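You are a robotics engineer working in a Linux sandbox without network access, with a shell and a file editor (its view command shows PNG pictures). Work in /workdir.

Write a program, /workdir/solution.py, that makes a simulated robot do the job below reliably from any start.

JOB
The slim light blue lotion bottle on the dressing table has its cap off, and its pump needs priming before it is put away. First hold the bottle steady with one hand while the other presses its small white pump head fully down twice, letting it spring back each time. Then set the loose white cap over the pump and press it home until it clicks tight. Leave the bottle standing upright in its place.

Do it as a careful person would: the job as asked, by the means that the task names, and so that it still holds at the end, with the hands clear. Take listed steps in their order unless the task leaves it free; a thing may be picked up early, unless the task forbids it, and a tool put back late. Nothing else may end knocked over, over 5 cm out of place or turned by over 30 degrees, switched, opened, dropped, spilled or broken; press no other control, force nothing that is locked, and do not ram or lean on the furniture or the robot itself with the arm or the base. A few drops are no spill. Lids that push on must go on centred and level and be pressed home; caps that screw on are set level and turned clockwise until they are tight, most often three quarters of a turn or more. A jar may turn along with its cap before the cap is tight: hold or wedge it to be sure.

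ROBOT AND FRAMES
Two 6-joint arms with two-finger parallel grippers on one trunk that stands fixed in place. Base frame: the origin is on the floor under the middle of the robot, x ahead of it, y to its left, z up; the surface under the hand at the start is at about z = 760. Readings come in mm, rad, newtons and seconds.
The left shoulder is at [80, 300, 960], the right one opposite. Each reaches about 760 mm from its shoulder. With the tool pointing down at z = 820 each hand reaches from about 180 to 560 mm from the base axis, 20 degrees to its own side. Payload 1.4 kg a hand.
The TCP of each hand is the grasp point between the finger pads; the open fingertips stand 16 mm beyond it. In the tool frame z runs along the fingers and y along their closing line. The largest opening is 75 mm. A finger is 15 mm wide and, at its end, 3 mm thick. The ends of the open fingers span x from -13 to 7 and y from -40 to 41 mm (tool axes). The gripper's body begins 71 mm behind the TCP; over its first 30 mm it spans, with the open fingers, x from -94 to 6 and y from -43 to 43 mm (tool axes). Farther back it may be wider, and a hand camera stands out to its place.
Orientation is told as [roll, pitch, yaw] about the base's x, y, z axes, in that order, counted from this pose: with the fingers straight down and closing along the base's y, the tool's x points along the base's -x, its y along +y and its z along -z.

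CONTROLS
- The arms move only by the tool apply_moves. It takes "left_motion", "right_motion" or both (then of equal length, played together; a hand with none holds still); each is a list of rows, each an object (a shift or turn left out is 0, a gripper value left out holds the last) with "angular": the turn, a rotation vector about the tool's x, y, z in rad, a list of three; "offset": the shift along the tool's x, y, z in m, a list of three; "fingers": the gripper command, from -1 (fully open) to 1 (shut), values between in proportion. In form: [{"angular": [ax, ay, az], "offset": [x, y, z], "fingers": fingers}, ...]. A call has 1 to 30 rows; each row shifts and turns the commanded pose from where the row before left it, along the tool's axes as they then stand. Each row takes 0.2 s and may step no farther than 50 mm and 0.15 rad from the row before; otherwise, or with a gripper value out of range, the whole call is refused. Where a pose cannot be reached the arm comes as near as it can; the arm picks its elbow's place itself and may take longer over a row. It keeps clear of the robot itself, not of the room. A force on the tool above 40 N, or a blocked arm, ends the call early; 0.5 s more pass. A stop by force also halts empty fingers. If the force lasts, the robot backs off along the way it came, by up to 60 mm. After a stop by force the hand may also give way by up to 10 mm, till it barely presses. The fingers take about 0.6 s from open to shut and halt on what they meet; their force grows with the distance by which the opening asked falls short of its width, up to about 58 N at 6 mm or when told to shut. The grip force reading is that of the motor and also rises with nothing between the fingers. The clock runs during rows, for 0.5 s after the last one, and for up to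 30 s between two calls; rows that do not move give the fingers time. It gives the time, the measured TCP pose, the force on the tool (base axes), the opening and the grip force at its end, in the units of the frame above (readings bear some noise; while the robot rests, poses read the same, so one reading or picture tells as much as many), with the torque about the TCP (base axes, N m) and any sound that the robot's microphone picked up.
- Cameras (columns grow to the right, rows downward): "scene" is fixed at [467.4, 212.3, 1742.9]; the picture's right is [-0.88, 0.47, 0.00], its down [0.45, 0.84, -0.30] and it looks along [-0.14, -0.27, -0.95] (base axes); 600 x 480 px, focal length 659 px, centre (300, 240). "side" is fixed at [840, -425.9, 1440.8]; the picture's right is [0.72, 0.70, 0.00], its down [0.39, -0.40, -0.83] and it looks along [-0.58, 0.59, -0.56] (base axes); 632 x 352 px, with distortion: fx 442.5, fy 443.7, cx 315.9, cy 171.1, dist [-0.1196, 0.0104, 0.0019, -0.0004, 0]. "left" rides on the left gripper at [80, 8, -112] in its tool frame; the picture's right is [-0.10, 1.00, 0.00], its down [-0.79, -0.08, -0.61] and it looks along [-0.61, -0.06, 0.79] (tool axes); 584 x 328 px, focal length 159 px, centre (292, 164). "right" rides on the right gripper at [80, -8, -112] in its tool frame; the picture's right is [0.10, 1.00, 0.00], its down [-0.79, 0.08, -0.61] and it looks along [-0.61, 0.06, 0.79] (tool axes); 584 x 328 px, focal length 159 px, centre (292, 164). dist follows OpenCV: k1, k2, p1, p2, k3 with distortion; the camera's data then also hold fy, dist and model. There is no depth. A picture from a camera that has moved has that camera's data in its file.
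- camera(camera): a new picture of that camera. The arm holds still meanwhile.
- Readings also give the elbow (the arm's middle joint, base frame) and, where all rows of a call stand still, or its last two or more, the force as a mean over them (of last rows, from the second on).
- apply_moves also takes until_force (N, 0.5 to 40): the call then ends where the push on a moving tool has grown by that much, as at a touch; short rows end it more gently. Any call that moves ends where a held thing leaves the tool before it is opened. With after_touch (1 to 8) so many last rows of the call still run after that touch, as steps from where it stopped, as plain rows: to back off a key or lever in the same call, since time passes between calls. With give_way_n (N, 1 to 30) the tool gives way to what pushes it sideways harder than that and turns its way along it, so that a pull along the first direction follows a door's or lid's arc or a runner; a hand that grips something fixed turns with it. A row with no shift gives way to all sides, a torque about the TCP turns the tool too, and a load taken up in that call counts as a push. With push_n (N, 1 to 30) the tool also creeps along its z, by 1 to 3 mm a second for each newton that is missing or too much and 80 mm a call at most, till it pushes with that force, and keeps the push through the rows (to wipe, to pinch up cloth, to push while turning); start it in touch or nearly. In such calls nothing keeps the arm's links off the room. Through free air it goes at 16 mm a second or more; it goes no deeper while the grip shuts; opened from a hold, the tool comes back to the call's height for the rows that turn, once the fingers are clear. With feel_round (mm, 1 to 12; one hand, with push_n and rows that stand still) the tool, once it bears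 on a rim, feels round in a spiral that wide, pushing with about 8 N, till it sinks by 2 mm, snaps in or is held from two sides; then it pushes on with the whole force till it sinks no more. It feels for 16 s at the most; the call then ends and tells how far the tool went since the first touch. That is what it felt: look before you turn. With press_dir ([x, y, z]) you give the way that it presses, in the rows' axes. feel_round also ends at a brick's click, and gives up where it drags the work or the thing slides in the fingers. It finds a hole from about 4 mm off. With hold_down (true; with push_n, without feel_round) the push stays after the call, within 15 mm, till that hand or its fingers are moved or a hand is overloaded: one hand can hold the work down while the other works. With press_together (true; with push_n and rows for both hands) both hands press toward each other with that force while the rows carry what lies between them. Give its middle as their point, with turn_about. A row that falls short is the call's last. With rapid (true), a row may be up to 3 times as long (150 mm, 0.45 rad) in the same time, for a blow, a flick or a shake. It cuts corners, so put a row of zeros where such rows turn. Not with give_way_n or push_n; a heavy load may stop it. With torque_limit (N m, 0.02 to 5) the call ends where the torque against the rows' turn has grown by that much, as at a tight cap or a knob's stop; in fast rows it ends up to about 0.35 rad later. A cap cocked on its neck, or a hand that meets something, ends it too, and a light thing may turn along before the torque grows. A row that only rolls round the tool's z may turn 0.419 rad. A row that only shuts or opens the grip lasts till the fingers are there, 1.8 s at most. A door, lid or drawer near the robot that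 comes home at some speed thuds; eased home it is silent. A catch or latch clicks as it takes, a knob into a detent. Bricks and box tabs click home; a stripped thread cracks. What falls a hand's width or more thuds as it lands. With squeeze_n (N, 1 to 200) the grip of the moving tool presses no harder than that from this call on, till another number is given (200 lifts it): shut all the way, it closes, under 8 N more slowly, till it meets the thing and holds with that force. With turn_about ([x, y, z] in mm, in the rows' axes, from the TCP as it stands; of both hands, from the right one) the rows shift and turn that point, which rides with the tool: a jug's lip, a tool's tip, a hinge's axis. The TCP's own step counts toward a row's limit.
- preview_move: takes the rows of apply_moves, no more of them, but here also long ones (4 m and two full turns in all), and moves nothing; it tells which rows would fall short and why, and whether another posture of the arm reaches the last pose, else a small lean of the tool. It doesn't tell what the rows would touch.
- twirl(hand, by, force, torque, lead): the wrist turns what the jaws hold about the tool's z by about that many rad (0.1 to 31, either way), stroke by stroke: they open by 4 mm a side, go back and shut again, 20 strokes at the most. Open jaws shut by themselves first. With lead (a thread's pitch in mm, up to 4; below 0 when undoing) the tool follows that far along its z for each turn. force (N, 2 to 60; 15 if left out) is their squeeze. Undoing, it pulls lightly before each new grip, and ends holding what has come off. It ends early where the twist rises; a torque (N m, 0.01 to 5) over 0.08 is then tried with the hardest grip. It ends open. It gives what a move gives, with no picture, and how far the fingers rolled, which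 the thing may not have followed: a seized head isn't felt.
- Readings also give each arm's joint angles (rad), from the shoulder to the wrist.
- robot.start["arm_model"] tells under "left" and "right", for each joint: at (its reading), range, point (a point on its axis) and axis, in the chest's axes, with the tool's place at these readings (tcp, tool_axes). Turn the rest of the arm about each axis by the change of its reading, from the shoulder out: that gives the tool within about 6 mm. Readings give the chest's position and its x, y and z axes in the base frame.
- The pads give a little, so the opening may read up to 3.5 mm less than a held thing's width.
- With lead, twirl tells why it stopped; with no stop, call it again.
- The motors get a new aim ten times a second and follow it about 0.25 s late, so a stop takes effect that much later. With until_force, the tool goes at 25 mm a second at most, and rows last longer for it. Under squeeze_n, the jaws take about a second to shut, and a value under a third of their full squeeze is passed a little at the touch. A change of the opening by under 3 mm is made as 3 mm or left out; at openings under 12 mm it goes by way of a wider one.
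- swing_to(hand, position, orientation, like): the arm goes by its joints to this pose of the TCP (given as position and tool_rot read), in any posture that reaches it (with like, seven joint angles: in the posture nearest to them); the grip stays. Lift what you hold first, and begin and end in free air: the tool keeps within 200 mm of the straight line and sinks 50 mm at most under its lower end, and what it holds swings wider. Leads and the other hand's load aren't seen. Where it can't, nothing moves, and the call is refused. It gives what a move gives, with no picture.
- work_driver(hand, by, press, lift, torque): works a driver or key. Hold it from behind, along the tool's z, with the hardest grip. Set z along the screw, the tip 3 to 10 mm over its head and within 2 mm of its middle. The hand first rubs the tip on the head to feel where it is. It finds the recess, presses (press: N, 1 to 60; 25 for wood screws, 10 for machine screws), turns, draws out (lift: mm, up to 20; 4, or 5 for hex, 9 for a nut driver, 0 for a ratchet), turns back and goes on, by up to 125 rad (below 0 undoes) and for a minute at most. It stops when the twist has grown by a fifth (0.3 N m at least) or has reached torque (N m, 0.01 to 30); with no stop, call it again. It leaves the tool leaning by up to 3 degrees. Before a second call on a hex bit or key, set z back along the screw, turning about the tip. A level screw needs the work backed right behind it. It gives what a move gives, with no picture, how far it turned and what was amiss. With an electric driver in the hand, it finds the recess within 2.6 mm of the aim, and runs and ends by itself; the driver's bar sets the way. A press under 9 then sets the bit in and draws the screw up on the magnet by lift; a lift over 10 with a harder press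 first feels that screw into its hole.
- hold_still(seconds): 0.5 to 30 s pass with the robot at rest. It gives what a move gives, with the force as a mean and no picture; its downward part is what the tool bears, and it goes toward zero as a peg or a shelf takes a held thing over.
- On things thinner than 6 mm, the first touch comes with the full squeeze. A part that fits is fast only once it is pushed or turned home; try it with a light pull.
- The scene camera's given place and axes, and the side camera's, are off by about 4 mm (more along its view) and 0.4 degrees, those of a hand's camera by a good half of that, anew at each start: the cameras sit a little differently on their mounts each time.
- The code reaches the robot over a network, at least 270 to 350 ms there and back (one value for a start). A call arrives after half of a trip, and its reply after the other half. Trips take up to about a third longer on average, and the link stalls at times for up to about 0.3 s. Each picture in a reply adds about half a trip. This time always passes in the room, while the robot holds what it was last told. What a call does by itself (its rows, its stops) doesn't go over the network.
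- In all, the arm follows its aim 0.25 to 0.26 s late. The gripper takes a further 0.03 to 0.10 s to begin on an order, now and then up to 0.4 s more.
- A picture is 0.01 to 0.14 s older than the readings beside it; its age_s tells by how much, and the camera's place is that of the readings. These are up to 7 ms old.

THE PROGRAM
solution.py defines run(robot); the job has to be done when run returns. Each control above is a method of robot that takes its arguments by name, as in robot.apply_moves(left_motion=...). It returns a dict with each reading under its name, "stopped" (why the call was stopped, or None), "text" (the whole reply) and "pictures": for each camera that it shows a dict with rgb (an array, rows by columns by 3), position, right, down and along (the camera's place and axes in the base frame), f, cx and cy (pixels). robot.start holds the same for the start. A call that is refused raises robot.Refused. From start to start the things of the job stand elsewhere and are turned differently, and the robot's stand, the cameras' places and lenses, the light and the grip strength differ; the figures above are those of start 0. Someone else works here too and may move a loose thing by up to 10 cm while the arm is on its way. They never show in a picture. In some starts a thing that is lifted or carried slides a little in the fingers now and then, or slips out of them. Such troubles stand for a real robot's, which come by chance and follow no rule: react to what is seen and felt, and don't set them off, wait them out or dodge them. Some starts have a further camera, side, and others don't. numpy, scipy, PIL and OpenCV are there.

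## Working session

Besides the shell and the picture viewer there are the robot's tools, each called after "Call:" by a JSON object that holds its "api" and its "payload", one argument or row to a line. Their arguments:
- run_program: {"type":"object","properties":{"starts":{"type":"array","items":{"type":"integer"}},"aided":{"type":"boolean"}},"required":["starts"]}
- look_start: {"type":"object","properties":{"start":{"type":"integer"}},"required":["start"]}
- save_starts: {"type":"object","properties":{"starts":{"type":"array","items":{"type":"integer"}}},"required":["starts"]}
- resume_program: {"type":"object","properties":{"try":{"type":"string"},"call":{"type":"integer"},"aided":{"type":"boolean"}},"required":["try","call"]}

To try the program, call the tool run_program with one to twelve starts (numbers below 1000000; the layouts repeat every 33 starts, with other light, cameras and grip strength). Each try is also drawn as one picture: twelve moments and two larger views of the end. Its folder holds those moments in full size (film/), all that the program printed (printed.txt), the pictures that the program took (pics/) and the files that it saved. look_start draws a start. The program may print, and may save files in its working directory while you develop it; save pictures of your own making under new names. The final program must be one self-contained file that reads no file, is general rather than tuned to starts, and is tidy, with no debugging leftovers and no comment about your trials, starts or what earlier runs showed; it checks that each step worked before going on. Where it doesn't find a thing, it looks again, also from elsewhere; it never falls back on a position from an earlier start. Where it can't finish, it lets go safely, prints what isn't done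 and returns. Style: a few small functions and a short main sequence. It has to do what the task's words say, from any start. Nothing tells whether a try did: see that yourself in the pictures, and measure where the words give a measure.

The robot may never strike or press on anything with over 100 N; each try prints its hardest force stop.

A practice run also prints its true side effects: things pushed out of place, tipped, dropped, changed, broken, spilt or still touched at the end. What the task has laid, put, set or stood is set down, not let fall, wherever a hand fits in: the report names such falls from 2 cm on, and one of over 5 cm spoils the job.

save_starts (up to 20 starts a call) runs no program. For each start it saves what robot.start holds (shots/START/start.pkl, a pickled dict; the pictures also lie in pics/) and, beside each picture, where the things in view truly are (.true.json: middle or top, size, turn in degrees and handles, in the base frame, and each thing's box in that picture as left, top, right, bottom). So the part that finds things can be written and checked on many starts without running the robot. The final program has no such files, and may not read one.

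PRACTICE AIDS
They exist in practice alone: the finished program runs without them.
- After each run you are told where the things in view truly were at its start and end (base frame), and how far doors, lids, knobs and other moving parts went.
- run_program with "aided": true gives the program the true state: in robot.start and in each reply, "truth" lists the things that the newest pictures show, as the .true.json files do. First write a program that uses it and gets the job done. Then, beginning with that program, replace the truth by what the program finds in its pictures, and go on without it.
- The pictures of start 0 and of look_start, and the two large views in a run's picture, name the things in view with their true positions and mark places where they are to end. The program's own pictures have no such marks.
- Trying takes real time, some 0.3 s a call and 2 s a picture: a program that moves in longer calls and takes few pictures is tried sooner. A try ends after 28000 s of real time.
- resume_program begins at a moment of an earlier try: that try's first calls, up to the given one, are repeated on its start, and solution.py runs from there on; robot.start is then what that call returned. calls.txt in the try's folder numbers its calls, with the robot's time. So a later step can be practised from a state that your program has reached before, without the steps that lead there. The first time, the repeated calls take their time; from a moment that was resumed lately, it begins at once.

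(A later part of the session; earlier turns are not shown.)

Call:
{"api": "run_program", "payload": {
  "starts": [113,115,118,122,105],
  "aided": true
}}

```text
start 113: the program crashed; ended at 22 s after 9 calls; force stops 0; side effects: none; picture: runs/029_start113/film.png
truly, at the start (base frame, mm): face lotion bottle middle [524.0, -16.0, 818.0], turned -58.0 degrees; face lotion bottle pump middle [524.0, -16.0, 886.0], slid to -0.0 (shut 0.0, open 4.0); face lotion bottle cap middle [540.0, 50.0, 775.0], turned -90.0 degrees; honey cream jar lid middle [725.0, 365.0, 797.0], turned -75.0 degrees; honey cream jar middle [725.0, 365.0, 780.0], turned -75.0 degrees; expired clay mask jar lid middle [740.0, 190.0, 798.0], turned -90.0 degrees; aloe cream jar lid middle [760.0, 280.0, 803.0], turned -15.0 degrees; expired clay mask jar middle [740.0, 190.0, 781.0], turned -90.0 degrees; aloe cream jar middle [760.0, 280.0, 782.0], turned -15.0 degrees; shea butter jar lid middle [778.0, 339.0, 795.0], turned -16.0 degrees; retinol cream jar lid middle [457.0, 679.0, 794.0], turned 0.0 degrees; shea butter jar middle [778.0, 339.0, 779.0], turned -16.0 degrees; lip balm stick cap middle [740.0, 110.0, 816.0], turned -90.0 degrees; sleep cream jar lid middle [760.0, 445.0, 797.0], turned -132.0 degrees; sleep cream jar middle [760.0, 445.0, 781.0], turned -132.0 degrees; lip balm stick middle [740.0, 110.0, 792.0], turned -90.0 degrees
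truly, at the end (base frame, mm): face lotion bottle middle [524.0, -16.0, 818.0], turned -58.0 degrees; face lotion bottle pump middle [524.0, -16.0, 886.0], slid to -0.0 (shut 0.0, open 4.0); face lotion bottle cap middle [540.0, 50.0, 775.0], turned -90.0 degrees; lip balm stick cap middle [740.0, 110.0, 816.0], turned -90.0 degrees; lip balm stick cap middle [760.0, 60.0, 816.0], turned -70.0 degrees; lip balm stick middle [740.0, 110.0, 792.0], turned -90.0 degrees; lip balm stick middle [760.0, 60.0, 792.0], turned -70.0 degrees; expired clay mask jar lid middle [740.0, 190.0, 798.0], turned -90.0 degrees; expired clay mask jar middle [740.0, 190.0, 781.0], turned -90.0 degrees; cooling gel jar lid middle [817.0, 57.0, 798.0], turned -22.0 degrees; lip salve pot lid middle [805.0, 130.0, 777.0], turned -60.0 degrees; cooling gel jar middle [817.0, 57.0, 780.0], turned -22.0 degrees; lip salve pot middle [805.0, 130.0, 769.0], turned -60.0 degrees; square bin middle [790.0, -80.0, 787.0], turned -87.0 degrees; aloe cream jar lid middle [760.0, 280.0, 803.0], turned -15.0 degrees; aloe cream jar middle [760.0, 280.0, 782.0], turned -15.0 degrees
truly, parts that move: face lotion bottle pump slides from 0 (shut) to 4 (open) mm: -0 at the start, -0 to -0 on the way, -0 at the end
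Traceback (most recent call last):
  File "solution.py", line 1002, in run
    attempt(next_step, job)
    ~~~~~~~^^^^^^^^^^^^^^^^
  File "solution.py", line 977, in attempt
    step(job)
    ~~~~^^^^^
  File "solution.py", line 960, in next_step
    prime(job)
    ~~~~~^^^^^
  File "solution.py", line 785, in prime
    way = take_hold(job, HEAD_TOP)
  File "solution.py", line 757, in take_hold
    job.helper.bottle = approach(holding, BOTTLE, job.bottle, holding.stations[:2])
                        ~~~~~~~~^^^^^^^^^^^^^^^^^^^^^^^^^^^^^^^^^^^^^^^^^^^^^^^^^^^
  File "solution.py", line 692, in approach
    thing = sight(way.arm.look(), shape, thing, station.doubt)
                  ~~~~~~~~~~~~^^
  File "solution.py", line 450, in look
    self.read(reply)
    ~~~~~~~~~^^^^^^^
  File "solution.py", line 363, in read
    rotation = Rotation.from_euler("xyz", reply[self.side + "_tool_rot"]).as_matrix()
                                          ~~~~~^^^^^^^^^^^^^^^^^^^^^^^^^
KeyError: 'left_tool_rot'

start 115: the program crashed; ended at 22 s after 9 calls; force stops 0; side effects: none; picture: runs/029_start115/film.png
truly, at the start (base frame, mm): face lotion bottle middle [546.0, 88.0, 818.0], turned -160.0 degrees; face lotion bottle pump middle [546.0, 88.0, 886.0], slid to -0.0 (shut 0.0, open 4.0); face lotion bottle cap middle [490.0, 100.0, 775.0], turned -90.0 degrees; expired clay mask jar lid middle [690.0, 240.0, 798.0], turned -90.0 degrees; honey cream jar lid middle [675.0, 415.0, 797.0], turned -75.0 degrees; expired clay mask jar middle [690.0, 240.0, 781.0], turned -90.0 degrees; honey cream jar middle [675.0, 415.0, 780.0], turned -75.0 degrees; aloe cream jar lid middle [710.0, 330.0, 803.0], turned -15.0 degrees; aloe cream jar middle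 [710.0, 330.0, 782.0], turned -15.0 degrees; lip balm stick cap middle [690.0, 160.0, 816.0], turned -90.0 degrees; lip balm stick middle [690.0, 160.0, 792.0], turned -90.0 degrees; shea butter jar lid middle [728.0, 389.0, 795.0], turned -16.0 degrees; shea butter jar middle [728.0, 389.0, 779.0], turned -16.0 degrees; enzyme mask jar lid middle [752.0, 294.0, 783.0], turned 5.0 degrees; give-away box middle [750.0, -270.0, 805.0], turned -92.0 degrees; lip balm stick cap middle [710.0, 110.0, 816.0], turned -70.0 degrees
truly, at the end (base frame, mm): face lotion bottle middle [546.0, 88.0, 818.0], turned -160.0 degrees; face lotion bottle pump middle [546.0, 88.0, 886.0], slid to -0.0 (shut 0.0, open 4.0); face lotion bottle cap middle [490.0, 100.0, 775.0], turned -90.0 degrees; lip balm stick cap middle [710.0, 110.0, 816.0], turned -70.0 degrees; lip balm stick cap middle [690.0, 160.0, 816.0], turned -90.0 degrees; lip balm stick middle [710.0, 110.0, 792.0], turned -70.0 degrees; square bin middle [740.0, -30.0, 787.0], turned -87.0 degrees; lip balm stick middle [690.0, 160.0, 792.0], turned -90.0 degrees; cooling gel jar lid middle [767.0, 107.0, 798.0], turned -22.0 degrees; cooling gel jar middle [767.0, 107.0, 780.0], turned -22.0 degrees; expired clay mask jar lid middle [690.0, 240.0, 798.0], turned -90.0 degrees; expired clay mask jar middle [690.0, 240.0, 781.0], turned -90.0 degrees; lip salve pot lid middle [755.0, 180.0, 777.0], turned -60.0 degrees; travel bottle cap middle [820.0, 120.0, 835.0], turned -90.0 degrees; honey cream jar lid middle [675.0, 415.0, 797.0], turned -75.0 degrees; lip salve pot middle [755.0, 180.0, 769.0], turned -60.0 degrees
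truly, parts that move: face lotion bottle pump slides from 0 (shut) to 4 (open) mm: -0 at the start, -0 to -0 on the way, -0 at the end
Traceback (most recent call last):
  File "solution.py", line 1002, in run
    attempt(next_step, job)
    ~~~~~~~^^^^^^^^^^^^^^^^
  File "solution.py", line 977, in attempt
    step(job)
    ~~~~^^^^^
  File "solution.py", line 960, in next_step
    prime(job)
    ~~~~~^^^^^
  File "solution.py", line 785, in prime
    way = take_hold(job, HEAD_TOP)
  File "solution.py", line 757, in take_hold
    job.helper.bottle = approach(holding, BOTTLE, job.bottle, holding.stations[:2])
                        ~~~~~~~~^^^^^^^^^^^^^^^^^^^^^^^^^^^^^^^^^^^^^^^^^^^^^^^^^^^
  File "solution.py", line 692, in approach
    thing = sight(way.arm.look(), shape, thing, station.doubt)
                  ~~~~~~~~~~~~^^
  File "solution.py", line 450, in look
    self.read(reply)
    ~~~~~~~~~^^^^^^^
  File "solution.py", line 363, in read
    rotation = Rotation.from_euler("xyz", reply[self.side + "_tool_rot"]).as_matrix()
                                          ~~~~~^^^^^^^^^^^^^^^^^^^^^^^^^
KeyError: 'right_tool_rot'

start 118: the program crashed; ended at 23 s after 9 calls; force stops 0; side effects: none; picture: runs/029_start118/film.png
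truly, at the start (base frame, mm): face lotion bottle middle [564.0, 46.0, 818.0], turned -69.0 degrees; face lotion bottle pump middle [564.0, 46.0, 886.0], slid to -0.0 (shut 0.0, open 4.0); face lotion bottle cap middle [490.0, 50.0, 775.0], turned -90.0 degrees; honey cream jar lid middle [675.0, 365.0, 797.0], turned -75.0 degrees; honey cream jar middle [675.0, 365.0, 780.0], turned -75.0 degrees; aloe cream jar lid middle [710.0, 280.0, 803.0], turned -15.0 degrees; expired clay mask jar lid middle [690.0, 190.0, 798.0], turned -90.0 degrees; expired clay mask jar middle [690.0, 190.0, 781.0], turned -90.0 degrees; aloe cream jar middle [710.0, 280.0, 782.0], turned -15.0 degrees; shea butter jar lid middle [728.0, 339.0, 795.0], turned -16.0 degrees; shea butter jar middle [728.0, 339.0, 779.0], turned -16.0 degrees; sleep cream jar lid middle [710.0, 445.0, 797.0], turned -132.0 degrees; lip balm stick cap middle [690.0, 110.0, 816.0], turned -90.0 degrees; sleep cream jar middle [710.0, 445.0, 781.0], turned -132.0 degrees; lip balm stick middle [690.0, 110.0, 792.0], turned -90.0 degrees; give-away box middle [750.0, -320.0, 805.0], turned -92.0 degrees
truly, at the end (base frame, mm): face lotion bottle middle [564.0, 46.0, 818.0], turned -69.0 degrees; face lotion bottle pump middle [564.0, 46.0, 886.0], slid to -0.0 (shut 0.0, open 4.0); face lotion bottle cap middle [490.0, 50.0, 775.0], turned -90.0 degrees; lip balm stick cap middle [710.0, 60.0, 816.0], turned -70.0 degrees; lip balm stick cap middle [690.0, 110.0, 816.0], turned -90.0 degrees; lip balm stick middle [710.0, 60.0, 792.0], turned -70.0 degrees; lip balm stick middle [690.0, 110.0, 792.0], turned -90.0 degrees; square bin middle [740.0, -80.0, 787.0], turned -87.0 degrees; cooling gel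 jar lid middle [767.0, 57.0, 798.0], turned -22.0 degrees; cooling gel jar middle [767.0, 57.0, 780.0], turned -22.0 degrees; expired clay mask jar lid middle [690.0, 190.0, 798.0], turned -90.0 degrees; expired clay mask jar middle [690.0, 190.0, 781.0], turned -90.0 degrees; travel bottle cap middle [820.0, 70.0, 835.0], turned -90.0 degrees; lip salve pot lid middle [755.0, 130.0, 777.0], turned -60.0 degrees; lip salve pot middle [755.0, 130.0, 769.0], turned -60.0 degrees; honey cream jar lid middle [675.0, 365.0, 797.0], turned -75.0 degrees
truly, parts that move: face lotion bottle pump slides from 0 (shut) to 4 (open) mm: -0 at the start, -0 to -0 on the way, -0 at the end
Traceback (most recent call last):
  File "solution.py", line 1002, in run
    attempt(next_step, job)
    ~~~~~~~^^^^^^^^^^^^^^^^
  File "solution.py", line 977, in attempt
    step(job)
    ~~~~^^^^^
  File "solution.py", line 960, in next_step
    prime(job)
    ~~~~~^^^^^
  File "solution.py", line 785, in prime
    way = take_hold(job, HEAD_TOP)
  File "solution.py", line 757, in take_hold
    job.helper.bottle = approach(holding, BOTTLE, job.bottle, holding.stations[:2])
                        ~~~~~~~~^^^^^^^^^^^^^^^^^^^^^^^^^^^^^^^^^^^^^^^^^^^^^^^^^^^
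  File "solution.py", line 692, in approach
    thing = sight(way.arm.look(), shape, thing, station.doubt)
                  ~~~~~~~~~~~~^^
  File "solution.py", line 450, in look
    self.read(reply)
    ~~~~~~~~~^^^^^^^
  File "solution.py", line 363, in read
    rotation = Rotation.from_euler("xyz", reply[self.side + "_tool_rot"]).as_matrix()
                                          ~~~~~^^^^^^^^^^^^^^^^^^^^^^^^^
KeyError: 'right_tool_rot'

start 122: the program crashed; ended at 22 s after 9 calls; force stops 0; side effects: none; picture: runs/029_start122/film.png
truly, at the start (base frame, mm): face lotion bottle middle [363.0, 76.0, 818.0], turned -92.0 degrees; face lotion bottle pump middle [363.0, 76.0, 886.0], slid to -0.0 (shut 0.0, open 4.0); face lotion bottle cap middle [440.0, 100.0, 775.0], turned -90.0 degrees; expired clay mask jar lid middle [640.0, 240.0, 798.0], turned -90.0 degrees; expired clay mask jar middle [640.0, 240.0, 781.0], turned -90.0 degrees; honey cream jar lid middle [625.0, 415.0, 797.0], turned -75.0 degrees; aloe cream jar lid middle [660.0, 330.0, 803.0], turned -15.0 degrees; honey cream jar middle [625.0, 415.0, 780.0], turned -75.0 degrees; aloe cream jar middle [660.0, 330.0, 782.0], turned -15.0 degrees; lip balm stick cap middle [640.0, 160.0, 816.0], turned -90.0 degrees; lip balm stick middle [640.0, 160.0, 792.0], turned -90.0 degrees; shea butter jar lid middle [678.0, 389.0, 795.0], turned -16.0 degrees; shea butter jar middle [678.0, 389.0, 779.0], turned -16.0 degrees; give-away box middle [700.0, -270.0, 805.0], turned -92.0 degrees; enzyme mask jar lid middle [702.0, 294.0, 783.0], turned 5.0 degrees; enzyme mask jar middle [702.0, 294.0, 773.0], turned 5.0 degrees
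truly, at the end (base frame, mm): face lotion bottle middle [363.0, 76.0, 818.0], turned -92.0 degrees; face lotion bottle pump middle [363.0, 76.0, 886.0], slid to -0.0 (shut 0.0, open 4.0); face lotion bottle cap middle [440.0, 100.0, 775.0], turned -90.0 degrees; honey cream jar lid middle [625.0, 415.0, 797.0], turned -75.0 degrees; honey cream jar middle [625.0, 415.0, 780.0], turned -75.0 degrees; aloe cream jar lid middle [660.0, 330.0, 803.0], turned -15.0 degrees; expired clay mask jar lid middle [640.0, 240.0, 798.0], turned -90.0 degrees; aloe cream jar middle [660.0, 330.0, 782.0], turned -15.0 degrees; expired clay mask jar middle [640.0, 240.0, 781.0], turned -90.0 degrees; shea butter jar lid middle [678.0, 389.0, 795.0], turned -16.0 degrees; lip balm stick cap middle [640.0, 160.0, 816.0], turned -90.0 degrees; lip balm stick cap middle [660.0, 110.0, 816.0], turned -70.0 degrees; sleep cream jar lid middle [660.0, 495.0, 797.0], turned -132.0 degrees; shea butter jar middle [678.0, 389.0, 779.0], turned -16.0 degrees; sleep cream jar middle [660.0, 495.0, 781.0], turned -132.0 degrees; lip balm stick middle [660.0, 110.0, 792.0], turned -70.0 degrees
truly, parts that move: face lotion bottle pump slides from 0 (shut) to 4 (open) mm: -0 at the start, -0 to -0 on the way, -0 at the end
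Traceback (most recent call last):
  File "solution.py", line 1002, in run
    attempt(next_step, job)
    ~~~~~~~^^^^^^^^^^^^^^^^
  File "solution.py", line 977, in attempt
    step(job)
    ~~~~^^^^^
  File "solution.py", line 960, in next_step
    prime(job)
    ~~~~~^^^^^
  File "solution.py", line 785, in prime
    way = take_hold(job, HEAD_TOP)
  File "solution.py", line 757, in take_hold
    job.helper.bottle = approach(holding, BOTTLE, job.bottle, holding.stations[:2])
                        ~~~~~~~~^^^^^^^^^^^^^^^^^^^^^^^^^^^^^^^^^^^^^^^^^^^^^^^^^^^
  File "solution.py", line 692, in approach
    thing = sight(way.arm.look(), shape, thing, station.doubt)
                  ~~~~~~~~~~~~^^
  File "solution.py", line 450, in look
    self.read(reply)
    ~~~~~~~~~^^^^^^^
  File "solution.py", line 363, in read
    rotation = Rotation.from_euler("xyz", reply[self.side + "_tool_rot"]).as_matrix()
                                          ~~~~~^^^^^^^^^^^^^^^^^^^^^^^^^
KeyError: 'right_tool_rot'

start 105: the program crashed; ended at 23 s after 9 calls; force stops 0; side effects: none; picture: runs/029_start105/film.png
truly, at the start (base frame, mm): face lotion bottle middle [564.0, 73.0, 818.0], turned -6.0 degrees; face lotion bottle pump middle [564.0, 73.0, 886.0], slid to -0.0 (shut 0.0, open 4.0); face lotion bottle cap middle [490.0, 100.0, 775.0], turned -90.0 degrees; expired clay mask jar lid middle [690.0, 240.0, 798.0], turned -90.0 degrees; honey cream jar lid middle [675.0, 415.0, 797.0], turned -75.0 degrees; expired clay mask jar middle [690.0, 240.0, 781.0], turned -90.0 degrees; honey cream jar middle [675.0, 415.0, 780.0], turned -75.0 degrees; aloe cream jar lid middle [710.0, 330.0, 803.0], turned -15.0 degrees; aloe cream jar middle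 [710.0, 330.0, 782.0], turned -15.0 degrees; lip balm stick cap middle [690.0, 160.0, 816.0], turned -90.0 degrees; lip balm stick middle [690.0, 160.0, 792.0], turned -90.0 degrees; shea butter jar lid middle [728.0, 389.0, 795.0], turned -16.0 degrees; shea butter jar middle [728.0, 389.0, 779.0], turned -16.0 degrees; give-away box middle [750.0, -270.0, 805.0], turned -92.0 degrees; enzyme mask jar lid middle [752.0, 294.0, 783.0], turned 5.0 degrees; enzyme mask jar middle [752.0, 294.0, 773.0], turned 5.0 degrees
truly, at the end (base frame, mm): face lotion bottle middle [564.0, 73.0, 818.0], turned -6.0 degrees; face lotion bottle pump middle [564.0, 73.0, 886.0], slid to -0.0 (shut 0.0, open 4.0); face lotion bottle cap middle [490.0, 100.0, 775.0], turned -90.0 degrees; lip balm stick cap middle [710.0, 110.0, 816.0], turned -70.0 degrees; lip balm stick cap middle [690.0, 160.0, 816.0], turned -90.0 degrees; lip balm stick middle [710.0, 110.0, 792.0], turned -70.0 degrees; square bin middle [740.0, -30.0, 787.0], turned -87.0 degrees; lip balm stick middle [690.0, 160.0, 792.0], turned -90.0 degrees; cooling gel jar lid middle [767.0, 107.0, 798.0], turned -22.0 degrees; cooling gel jar middle [767.0, 107.0, 780.0], turned -22.0 degrees; expired clay mask jar lid middle [690.0, 240.0, 798.0], turned -90.0 degrees; travel bottle cap middle [820.0, 120.0, 835.0], turned -90.0 degrees; lip salve pot lid middle [755.0, 180.0, 777.0], turned -60.0 degrees; expired clay mask jar middle [690.0, 240.0, 781.0], turned -90.0 degrees; lip salve pot middle [755.0, 180.0, 769.0], turned -60.0 degrees; travel bottle middle [820.0, 120.0, 797.0], turned -90.0 degrees
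truly, parts that move: face lotion bottle pump slides from 0 (shut) to 4 (open) mm: -0 at the start, -0 to -0 on the way, -0 at the end
Traceback (most recent call last):
  File "solution.py", line 1002, in run
    attempt(next_step, job)
    ~~~~~~~^^^^^^^^^^^^^^^^
  File "solution.py", line 977, in attempt
    step(job)
    ~~~~^^^^^
  File "solution.py", line 960, in next_step
    prime(job)
    ~~~~~^^^^^
  File "solution.py", line 785, in prime
    way = take_hold(job, HEAD_TOP)
  File "solution.py", line 757, in take_hold
    job.helper.bottle = approach(holding, BOTTLE, job.bottle, holding.stations[:2])
                        ~~~~~~~~^^^^^^^^^^^^^^^^^^^^^^^^^^^^^^^^^^^^^^^^^^^^^^^^^^^
  File "solution.py", line 692, in approach
    thing = sight(way.arm.look(), shape, thing, station.doubt)
                  ~~~~~~~~~~~~^^
  File "solution.py", line 450, in look
    self.read(reply)
    ~~~~~~~~~^^^^^^^
  File "solution.py", line 363, in read
    rotation = Rotation.from_euler("xyz", reply[self.side + "_tool_rot"]).as_matrix()
                                          ~~~~~^^^^^^^^^^^^^^^^^^^^^^^^^
KeyError: 'right_tool_rot'
```

```bash
cd /workdir && cat mk.sh && cat src/c_arm.py
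```

```text
#!/bin/bash
# usage: mk.sh files... (after head, vision, arm)
cd /workdir; cat src/a_head.py dev/dbg.py src/b_vision.py src/c_arm.py "$@" > solution.py; python3 -c "import ast;ast.parse(open('solution.py').read())"
# ---------------------------------------------------------------- moving

Pose = namedtuple("Pose", "p R")
FINGERS_DOWN = np.diag([-1.0, 1.0, -1.0])
JOINTS = [0, 1, 3, 4, 5, 6]
STIFFNESS = np.array([80, 80, 80, 10, 10, 10]) * 1e3    # N mm per rad
STICKING = np.array([2.5, 10, 5, 3, 2, 3]) * 1e-3       # how far a joint trails its command
GREATEST_LAG = 188                                      # an arm that trails it by much more counts as blocked


def twist(start, end):
    return np.r_[end.p - start.p, rotvec(end.R @ start.R.T)]


def moved(pose, by):
    return Pose(pose.p + by[:3], turn(by[3:]) @ pose.R)


class Arm:
    """One arm: its kinematics, its commanded pose (aim) and its last readings."""

    def __init__(self, robot, side):
        self.robot, self.side, self.sign = robot, side, 1 if side == "left" else -1
        model, chest = robot.start["arm_model"][side], robot.start["chest position"]
        self.zero, self.limits, self.axes, self.points = (
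            np.array(model[key], float)[JOINTS] for key in ("at", "range", "axis", "point"))
        self.points += chest
        self.flange = Pose(np.add(model["tcp"], chest), np.transpose(model["tool_axes"]))
        self.heard_click = False
        self.read(robot.start)
        self.aim, self.sag, self.mishaps = self.pose, np.zeros(6), 0
        self.trail = []         # the poses by which the hand came in
        self.bottle = None      # where this arm finds the bottle; no two arms or cameras quite agree
        self.mount = mount_error(View(robot.start["pictures"][side]), self.pose)
        DBG("mount", side, self.mount)  #D

    def read(self, reply):
        self.reply = reply  #D
        rotation = Rotation.from_euler("xyz", reply[self.side + "_tool_rot"]).as_matrix()
        self.pose = Pose(np.array(reply[self.side + "_position"], float), rotation @ FINGERS_DOWN)
        self.angles = np.array(reply[self.side + "_joint angles"])[JOINTS]
        self.force = np.array(reply[self.side + "_wrist_force"])
        self.width = reply[self.side + "_width"]
        self.heard_click |= "snap" in reply["text"] or "click" in reply["text"]

    def chain(self, angles):
        """The tool's pose and Jacobian at these joint angles."""
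        p, R, axes, points = np.zeros(3), np.eye(3), [], []
        for axis, point, angle in zip(self.axes, self.points, angles - self.zero):
            axes.append(R @ axis)
            points.append(R @ point + p)
            step = turn(axis * angle)
            p, R = p + R @ (point - step @ point), R @ step
        tool = Pose(R @ self.flange.p + p, R @ self.flange.R)
        return tool, np.hstack([np.cross(axes, tool.p - points), axes]).T

    def solve(self, goal):
        """Joint angles for a pose; None if it is out of reach."""
        angles = self.zero
        for _ in range(20):
            tool, jacobian = self.chain(angles)
            step = np.linalg.solve(jacobian, twist(tool, goal))
            if np.abs(step).max() < 1e-4:
                return angles
            angles = np.clip(angles + step / max(1, 2 * np.abs(step).max()), *self.limits.T)
        return None

    def reaches(self, goal, push=0):
        """Whether the arm can take a pose and push down there, with some reach to spare."""
        angles = self.solve(Pose(goal.p + 15 * unit(goal.p - self.points[1]), goal.R))
        if angles is None:
            return False
        jacobian = self.chain(angles)[1]
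        give = jacobian[2] / STIFFNESS
        pushing = angles - give * min(push, 1.1 * GREATEST_LAG / np.linalg.norm(jacobian[:3] @ give))
        return all((np.abs(each - self.limits.mean(1)) < np.ptp(self.limits, axis=1) / 2 - 0.08).all()
                   for each in (angles, pushing))

    def play(self, aim, pace=30, still=0, opening=None, **options):
        """Take the aim straight to a new one, by pace mm a row at most."""
        change = twist(self.aim, aim)
        count = int(max(np.linalg.norm(change[:3]), 250 * np.linalg.norm(change[3:])) // pace) + 1
        rows = []
        for k in range(count):
            axes = moved(self.aim, change * k / count).R
            rows.append({"offset": list(change[:3] @ axes / count / 1000), "angular": list(change[3:] @ axes / count)})
        rows += [{} for _ in range(still)]
        if opening is not None:
            rows[0]["fingers"] = 1 - opening / 37.5
        for first in range(0, len(rows), 30):
            reply = self.robot.apply_moves(**{self.side + "_motion": rows[first:first + 30]}, **options)
            self.read(reply)
            if heard(reply): DBG("   TEXT", heard(reply))  #D
            if reply["stopped"]:
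                self.aim = self.pose
                raise Trouble(f"the {self.side} hand was {reply['stopped']}")
        self.aim = aim

    def go(self, goal, within=np.inf, pace=30, push=np.zeros(3), **options):
        """Move to a pose, leading each joint by its friction and by what it yields under the push."""
        angles = self.solve(goal)
        if angles is None:
            raise Trouble(f"the {self.side} hand cannot reach its place")
        tool, jacobian = self.chain(angles)
        sag, misses = self.sag, []
        for _ in range(4):
            way = np.linalg.solve(jacobian, twist(self.pose, goal))
            lead = self.sag + STICKING * np.clip(way / 0.002, -1, 1) + push @ jacobian[:3] / STIFFNESS
            self.play(moved(goal, twist(tool, self.chain(angles + lead)[0])), pace, **options)
            error = twist(self.pose, goal)
            DBG("go", self.side, goal.p, "err", error[:3], "F", self.force, "w", self.width, "t", self.reply["t"], "|", state(self.reply.get("truth", [])))  #D
            if within < np.inf:
                self.sag = self.sag + 0.4 * np.clip(np.linalg.solve(jacobian, error), -0.01, 0.01)
            misses.append(np.linalg.norm(error[:3]))
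            if misses[-1] < within:
                return
        if misses[-1] > 0.7 * misses[0]:    # something is in the way, so the error is no sag
            self.sag = sag

    def fingers(self, opening, squeeze=20):
        self.play(self.aim, still=5, opening=opening, squeeze_n=squeeze)
        DBG("fingers", self.side, opening, self.width)  #D

    def look(self):
        reply = self.robot.camera(camera=self.side)
        self.read(reply)
        view = View(reply["pictures"][self.side], self.pose.R @ self.mount)
        view.truth = reply.get("truth")  #D
        return view
```

```bash
cd /workdir && cat src/e_job.py
```

```text
# ---------------------------------------------------------------- finding things

class Job:
    """What is known and what is done so far."""

    def __init__(self, robot):
        self.robot = robot
        self.arms = [Arm(robot, side) for side in ("left", "right")]
        self.worker, self.helper = self.arms    # one presses, picks or caps; the other holds or watches
        self.bottle = self.cap = None           # where they were last seen from afar
        self.grip = self.taken = None           # the cap in the worker's tool frame, and how it was picked up
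        self.strokes, self.offers, self.cap_set = 0, 0, False

    def choose(self, worker):
        self.worker, self.helper = sorted(self.arms, key=lambda arm: arm is not worker)

    def cap_tight(self):
        return self.cap_set and self.worker.heard_click


def retrace(arm):
    while arm.trail:
        arm.go(arm.trail.pop(), pace=20)


def withdraw(arm):
    """Go back the way the hand came, then out of the scene camera's way."""
    retrace(arm)
    if arm.pose.p[2] < TABLE_Z + 170:
        arm.go(Pose(np.r_[arm.pose.p[:2], TABLE_Z + 185], arm.pose.R))
    rest = Pose(np.array([370, 350 * arm.sign, TABLE_Z + 210]), attitude(-0.3 * arm.sign, 0.6))
    if np.linalg.norm(rest.p - arm.pose.p) > 20:
        arm.go(rest)


def let_go(job):
    """Lift the working hand off, open the one that may hold the bottle, and take both away."""
    withdraw(job.worker)
    if job.helper.width < 70:
        job.helper.fingers(75)
    withdraw(job.helper)


def overviews(job):
    """Pictures of the table: the scene camera's, then, as long as more are asked for, the hands'."""
    reply = job.robot.camera(camera="scene")
    KEEP(scene=reply["pictures"]["scene"], truth=reply.get("truth"))  #D
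    DBG("truth", state(reply.get("truth", [])))  #D
    yield View(reply["pictures"]["scene"])
    for arm in job.arms:
        arm.go(Pose(np.array([400, 130 * arm.sign, TABLE_Z + 230]), attitude(-0.5 * arm.sign, 0.7)))
        view = arm.look()
        withdraw(arm)
        yield view


def spot_bottle(view, last):
    found = [Fit(foot, UP, score + 0.2 * bool(last and np.linalg.norm(foot - last.foot) < 20))
             for score, foot in scan(view, BOTTLE, blue_contrast, 3)]
    DBG("survey bottle", [(round(float(f.support), 2), f.foot) for f in found[:2]])  #D
    bottle = max(found, key=lambda fit: fit.support)
    return bottle if bottle.support > 0.38 else None


def spot_cap(view, bottle):
    covered = view.project(bottle.foot + np.arange(0, 140, 10)[:, None] * UP)
    for score, foot in scan(view, CAP, edge_contrast, 1.5):
        apart = np.linalg.norm(covered - view.project(foot + 20 * UP), axis=1).min()
        if score > 0.55 and apart / view.f * np.linalg.norm(foot - view.eye) > 20:
            DBG("survey cap", round(score, 2), foot)  #D
            return Fit(foot, UP, score)
    return None


def survey(job, with_cap):
    """Find the bottle, and the cap on the table, in one picture."""
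    for view in overviews(job):
        bottle = spot_bottle(view, job.bottle)
        cap = spot_cap(view, bottle) if bottle and with_cap else None
        if bottle and (cap or not with_cap):
            job.bottle, job.cap = bottle, cap
            return
    raise Trouble("the bottle or its cap is not to be seen")


def sight(view, shape, guess, doubt, ranging=True):
    lean_doubt = 0.015 + doubt / 900 if shape is BOTTLE else 0.002
    thing = find(view, shape, guess, doubt, lean_doubt, ranging)
    if thing is None:
        raise Trouble(f"the {'bottle' if shape is BOTTLE else 'cap'} is not where it was")
    return thing


def approach(way, shape, thing, stations):
    """Go from station to station, looking at the thing from each. Returns where the arm finds it."""
    for station in stations:
        for _ in range(2 if station.doubt < 6 else 1):
            goal = stance(way, thing, station)
            if np.linalg.norm(goal.p - way.arm.pose.p) > 1.5:
                way.arm.go(goal, within=station.doubt / 4, pace=min(station.doubt + 5, 30))
                thing = sight(way.arm.look(), shape, thing, station.doubt)
        way.arm.trail.append(goal)
    return thing


def see_bottle(arm, ranging=False):
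    view = arm.look()
    arm.bottle = sight(view, BOTTLE, arm.bottle, 8, ranging)
    return view


def cross_check(job, view, thing, finder, doubt):
    """Have the helper find a thing that the worker's view shows by the bottle, and so mend that view's depth.

    Returns the thing's axis as the helper sees it; None if it doesn't.
    """
    side = see_bottle(job.helper)
    bottle, transfer = job.worker.bottle, upright(job.helper.bottle) @ upright(job.worker.bottle).T
    guess = Fit(job.helper.bottle.foot + transfer @ (thing.foot - bottle.foot), transfer @ thing.axis, 1)
    found = finder(side, guess, doubt)
    if found is None:
        return None
    rays = unit(thing.foot - view.eye), unit(found.foot - side.eye) @ transfer
    own, other = (np.eye(3) - np.outer(ray, ray) for ray in rays)
    error = np.linalg.solve(own + other, other @ ((found.foot - guess.foot) @ transfer))
    DBG("CROSS", error, round(found.support, 2))  #D
    job.worker.bottle = bottle._replace(foot=bottle.foot - error)
    return found.axis @ transfer


# ---------------------------------------------------------------- holding and pressing

def over(way, height):
    return stance(way, way.arm.bottle, way.stations[-1]._replace(height=height))


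def aim_fingertip(job, way, top):
    """Centre the pressing fingertip over the bottle's top by the cameras of both hands."""
    arm = job.worker
    for _ in range(5):
        arm.go(over(way, top + 14), within=1.5, pace=10)
        view, tip = see_bottle(arm), arm.pose.p + arm.pose.R @ way.tip
        cross_check(job, view, arm.bottle._replace(foot=tip), find_fingertip, 9)
        DBG("AIM", (tip - arm.bottle.foot) @ upright(arm.bottle))  #D
        if np.linalg.norm(np.cross(tip - arm.bottle.foot, arm.bottle.axis)) < 4:
            return
    raise Trouble("the fingertip does not settle over the bottle")


def follow_bottle(job):
    """Look at the held bottle, and tell the worker how its top has shifted."""
    before, view = job.helper.bottle, see_bottle(job.helper, ranging=True)
    shift = job.helper.bottle.foot - before.foot + HEAD_TOP * (job.helper.bottle.axis - before.axis)
    DBG("SHIFT", shift)  #D
    job.worker.bottle = job.worker.bottle._replace(foot=job.worker.bottle.foot + shift * [1, 1, 0])
    return view


def take_hold(job, top):
    """Bring one hand's fingertip over the bottle's top and grip the bottle with the other."""
    holding, pressing = plan_pressing(job.arms, job.bottle, top, job.cap)
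    job.choose(pressing.arm)
    DBG("PLAN hold", job.helper.side, np.degrees(np.array([holding.azimuth, pressing.azimuth, pressing.stations[-1].tilt])))  #D
    job.helper.fingers(75)
    job.worker.fingers(0)
    job.helper.bottle = approach(holding, BOTTLE, job.bottle, holding.stations[:2])
    job.worker.bottle = approach(pressing, BOTTLE, job.bottle, pressing.stations)
    aim_fingertip(job, pressing, top)
    job.helper.bottle = approach(holding, BOTTLE, job.helper.bottle, holding.stations[2:])
    job.helper.fingers(0, squeeze=30)
    if not 28 < job.helper.width < 37:
        raise Trouble("the bottle is not in the hand")
    return pressing


def push_down(way, height, enough):
    """Press on the bottle's top with the fingertip, harder and harder till it is enough."""
    arm, touch, push = way.arm, over(way, height), 14
    arm.go(over(way, height + 9), within=1.5, pace=8)
    arm.go(touch, pace=5)
    for _ in range(6):
        arm.go(touch, pace=10, push=-push * UP, still=2)
        lag = np.linalg.norm(arm.aim.p - arm.pose.p)
        DBG("PUSH", round(push), round(lag), arm.force, state(arm.reply.get("truth", [])))  #D
        more = min(33 - arm.force[2], push * (GREATEST_LAG / lag - 1), 12)
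        if enough() or more < 1:
            return
        push += more


def prime(job):
    """Hold the bottle and work the pump, watching its head with the holding hand's camera."""
    survey(job, with_cap=True)
    way = take_hold(job, HEAD_TOP)
    heights = np.arange(HEAD_TOP - 7, HEAD_TOP + 2, 0.25)

    def edges():
        return head_edges(follow_bottle(job), job.helper.bottle, heights)

    at_rest = edges()
    while job.strokes < 2:
        push_down(way, HEAD_TOP - STROKE / 2, lambda: way.arm.force[2] > 27)
        pressed, force = edges(), way.arm.force[2]
        way.arm.go(over(way, HEAD_TOP + 10), within=2, pace=15)
        released, edge = edges(), np.abs(pressed).argmax()
        change = abs(pressed[edge] - at_rest[edge])
        DBG("STROKE", heights[edge], round(at_rest[edge], 2), round(pressed[edge], 2), round(released[edge], 2), force)  #D
        if force < 15 or change < 0.04 or heights[edge] > HEAD_TOP - STROKE / 2:
            raise Trouble("the pump head did not go down")
        if abs(released[edge] - pressed[edge]) < 0.3 * change:
            raise Trouble("the pump head did not spring back")
        job.strokes += 1


def press_cap(job):
    """Hold the bottle and press the cap home."""
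    survey(job, with_cap=False)
    top = CAP_LOOSE + CAP_HEIGHT
    way = take_hold(job, top)
    follow_bottle(job)
    job.worker.heard_click = False
    push_down(way, top - 1, job.cap_tight)
    way.arm.go(over(way, top + 10), pace=15)
    if not job.cap_tight():
        raise Trouble("the cap did not click")


# ---------------------------------------------------------------- handling the cap

# The cap fits the collar more closely than the arm can be placed, so it is offered tipped. Each step tells
# the rim's height, the tip and how far the rim is to nudge the collar on, to be sure that they touch.
TIP, OFFSET = np.radians(18), 3.5
SEATING = [(COLLAR_TOP, TIP, 2.5), (COLLAR_TOP - 1, 0.65 * TIP, 2.5), (COLLAR_TOP - 4, 0.45 * TIP, 2),
           (CAP_LOOSE + 1.5, 0.15 * TIP, 1), (CAP_LOOSE, 0, 0)]


def cap_in_hand(job, view, ranging=False):
    """Find the cap between the fingers anew, as it may have slid."""
    arm = job.worker
    if not 20 < arm.width < 28:
        job.grip = None
        raise Trouble("the cap is not in the hand")
    guess = Fit(arm.pose.p + arm.pose.R @ job.grip.foot, arm.pose.R @ job.grip.axis, 1)
    cap = find(view, CAP, guess, 6, 0.02, ranging) or guess
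    job.grip = Fit((cap.foot - arm.pose.p) @ arm.pose.R, cap.axis @ arm.pose.R, cap.support)
    DBG("GRIP", job.grip.foot, np.degrees(grip_tilt(job.grip)).round(1), round(cap.support, 2))  #D
    return cap


def grip_tilt(grip):
    return np.arctan2(-grip.axis[0], -grip.axis[2])


def cap_stance(way, thing, grip, height, back=0, tip=0):
    """The pose that puts the cap's rim at a height over a thing's foot, its near side tipped down."""
    return stance(way._replace(tip=grip.foot), thing, Station(grip_tilt(grip) + tip, height, back, 0))


def release_cap(job):
    job.worker.fingers(50)
    job.grip = None


def put_down(job, way, spot):
    """Stand the cap on the table."""
    way.arm.go(cap_stance(way, spot, job.grip, 10), within=2, pace=15)
    way.arm.go(cap_stance(way, spot, job.grip, -2), pace=4, push=-UP)
    release_cap(job)
    way.arm.trail = [stance(way, spot, station) for station in way.stations[:2]]


def put_back(job):
    """Stand the cap where it was taken from."""
    way, spot = job.taken
    for station in way.stations[:2]:
        way.arm.go(stance(way, spot, station), pace=20)
    put_down(job, way, spot)


def pick_cap(job):
    """Take the cap up; where it stands too close to the bottle for a good grip, only move it aside."""
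    survey(job, with_cap=True)
    way = plan_picking(job.arms, job.bottle, job.cap)
    job.choose(way.arm)
    arm = way.arm
    DBG("PLAN pick", arm.side, np.degrees(np.array([way.azimuth, way.stations[-1].tilt])), round(clearance(way, job.cap, BOTTLE, job.bottle)))  #D
    arm.fingers(46)
    arm.go(stance(way, job.bottle, LOOKOUT))
    bottle = sight(arm.look(), BOTTLE, job.bottle, LOOKOUT.doubt)
    guess = bottle._replace(foot=bottle.foot + upright(bottle) @ (job.cap.foot - job.bottle.foot))
    cap = approach(way, CAP, guess, way.stations)
    arm.fingers(0)
    job.grip, job.taken = Fit((cap.foot - arm.pose.p) @ arm.pose.R, cap.axis @ arm.pose.R, 1), (way, cap)
    job.offers = 0
    cap_in_hand(job, arm.look(), ranging=True)
    if suits_capping(arm, final_tilt(way), job.bottle):
        retrace(arm)
    else:
        arm.go(cap_stance(way, cap, job.grip, 12), pace=10)
        put_down(job, way, plan_clearing(way, bottle, cap))


def rim_place(job, way, cap):
    """Where the cap's rim is from the bottle's foot: ahead along the way, to its left, and up."""
    return (cap.foot - job.worker.bottle.foot) @ upright(job.worker.bottle) @ turn(way.azimuth * UP)


def line_up(job, way, height, back, tip, within):
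    """Bring the cap's rim to a place by the bottle's top, as the cameras of both hands see it."""
    arm, whole_mouth_shows = job.worker, height > HEAD_TOP
    for _ in range(4):
        arm.go(cap_stance(way, arm.bottle, job.grip, height, back, tip), within=within, pace=6)
        view = see_bottle(arm)
        cap = cap_in_hand(job, view)
        axis = cross_check(job, view, cap, find_mouth, 10 if whole_mouth_shows else 4)
        skew = 0
        if whole_mouth_shows and axis is not None:
            job.grip, skew = job.grip._replace(axis=axis @ arm.pose.R), np.linalg.norm(axis - cap.axis)
        miss = rim_place(job, way, cap) - [-back, 0, height]
        DBG("ALIGN V", rim_place(job, way, cap), round(np.degrees(skew)), rel(arm, way))  #D
        if np.linalg.norm(miss * [0.6, 1, 1]) < within and skew < 0.1:
            return


def seat_cap(job, way, standing):
    """Catch the collar with the tipped cap's near rim, then level and lower the cap. Tells whether it is on."""
    arm, ahead = job.worker, 0
    line_up(job, way, HEAD_TOP + 8, 0, 0, 3)
    line_up(job, way, COLLAR_TOP + 7, OFFSET, TIP, 2.5)
    line_up(job, way, COLLAR_TOP + 0.8, OFFSET, TIP, 1)
    for height, tip, nudge in SEATING:
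        push = 0.5 * (height < COLLAR_TOP - 2)
        arm.go(cap_stance(way, arm.bottle, job.grip, height, -ahead - nudge, tip), pace=3, push=-push * UP)
        see_bottle(job.helper)
        nudged = COLLAR_TOP * (job.helper.bottle.axis - standing) @ heading(way.azimuth)
        ahead += np.clip(nudge - nudged, -5, 3)
        DBG("HOOK %.1f" % nudged, rel(job.helper, way))  #D
    _, left, height = rim_place(job, way, cap_in_hand(job, see_bottle(arm)))
    DBG("SEAT %.1f %.1f" % (left, height), rel(arm, way))  #D
    return abs(left) < 2.5 and abs(height - CAP_LOOSE) < 4


def set_cap(job):
    """Put the cap over the pump and the collar, and let go of it once it is seen to sit there."""
    arm, helper = job.worker, job.helper
    job.offers += 1
    way = plan_capping(arm, grip_tilt(job.grip), job.grip.foot, job.bottle)
    watching = plan_watching(helper, way.azimuth, job.bottle)
    DBG("PLAN cap", np.degrees(np.array([way.azimuth, way.stations[-1].tilt, watching.azimuth])))  #D
    arm.bottle = approach(way, BOTTLE, job.bottle, way.stations[:2])
    helper.fingers(75)
    helper.bottle = approach(watching, BOTTLE, job.bottle, watching.stations)
    arm.trail.append(cap_stance(way, arm.bottle, job.grip, HEAD_TOP + 20))
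    standing = helper.bottle.axis
    for _ in range(4):
        if seat_cap(job, way, standing):
            release_cap(job)
            DBG("RELEASED", rel(arm, way))  #D
            job.cap_set = True
            return
        arm.go(Pose(arm.pose.p + 20 * arm.bottle.axis, arm.pose.R), pace=4)
    raise Trouble("the cap does not go over the collar")


# ---------------------------------------------------------------- the main sequence

def next_step(job):
    if job.strokes < 2:
        prime(job)
    elif job.cap_set:
        press_cap(job)
    elif job.grip and job.offers >= 2:
        put_back(job)
    elif job.grip:
        survey(job, with_cap=False)
        set_cap(job)
    else:
        pick_cap(job)
        if job.grip:
            set_cap(job)


def attempt(step, job):
    """Do a step and tell whether it worked."""
    try:
        step(job)
        return True
    except (Trouble, job.robot.Refused) as trouble:
        print("Trouble:", trouble)
        DBG("TROUBLE", trouble)  #D
        job.worker.mishaps += 1
        return False


def clear_hands(job):
    return any(attempt(let_go, job) for _ in range(4))


def report(job):
    standing = attempt(lambda job: survey(job, with_cap=False), job)
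    left = [what for what, done in (("priming the pump twice", job.strokes >= 2), ("setting the cap on", job.cap_set),
                                    ("pressing the cap home", job.cap_tight()), ("leaving the bottle upright", standing))
            if not done]
    print("Not done: " + ", ".join(left) if left else "The pump is primed and the cap is on tight.")


def run(robot):
    job = Job(robot)
    clear_hands(job)
    for _ in range(12):
        attempt(next_step, job)
        clear_hands(job)
        if job.cap_tight():
            break
    if job.grip:
        attempt(put_back, job)
        clear_hands(job)
    report(job)
    DBG("END", job.strokes, job.cap_tight(), state(robot.camera(camera="scene").get("truth", [])))  #D
```

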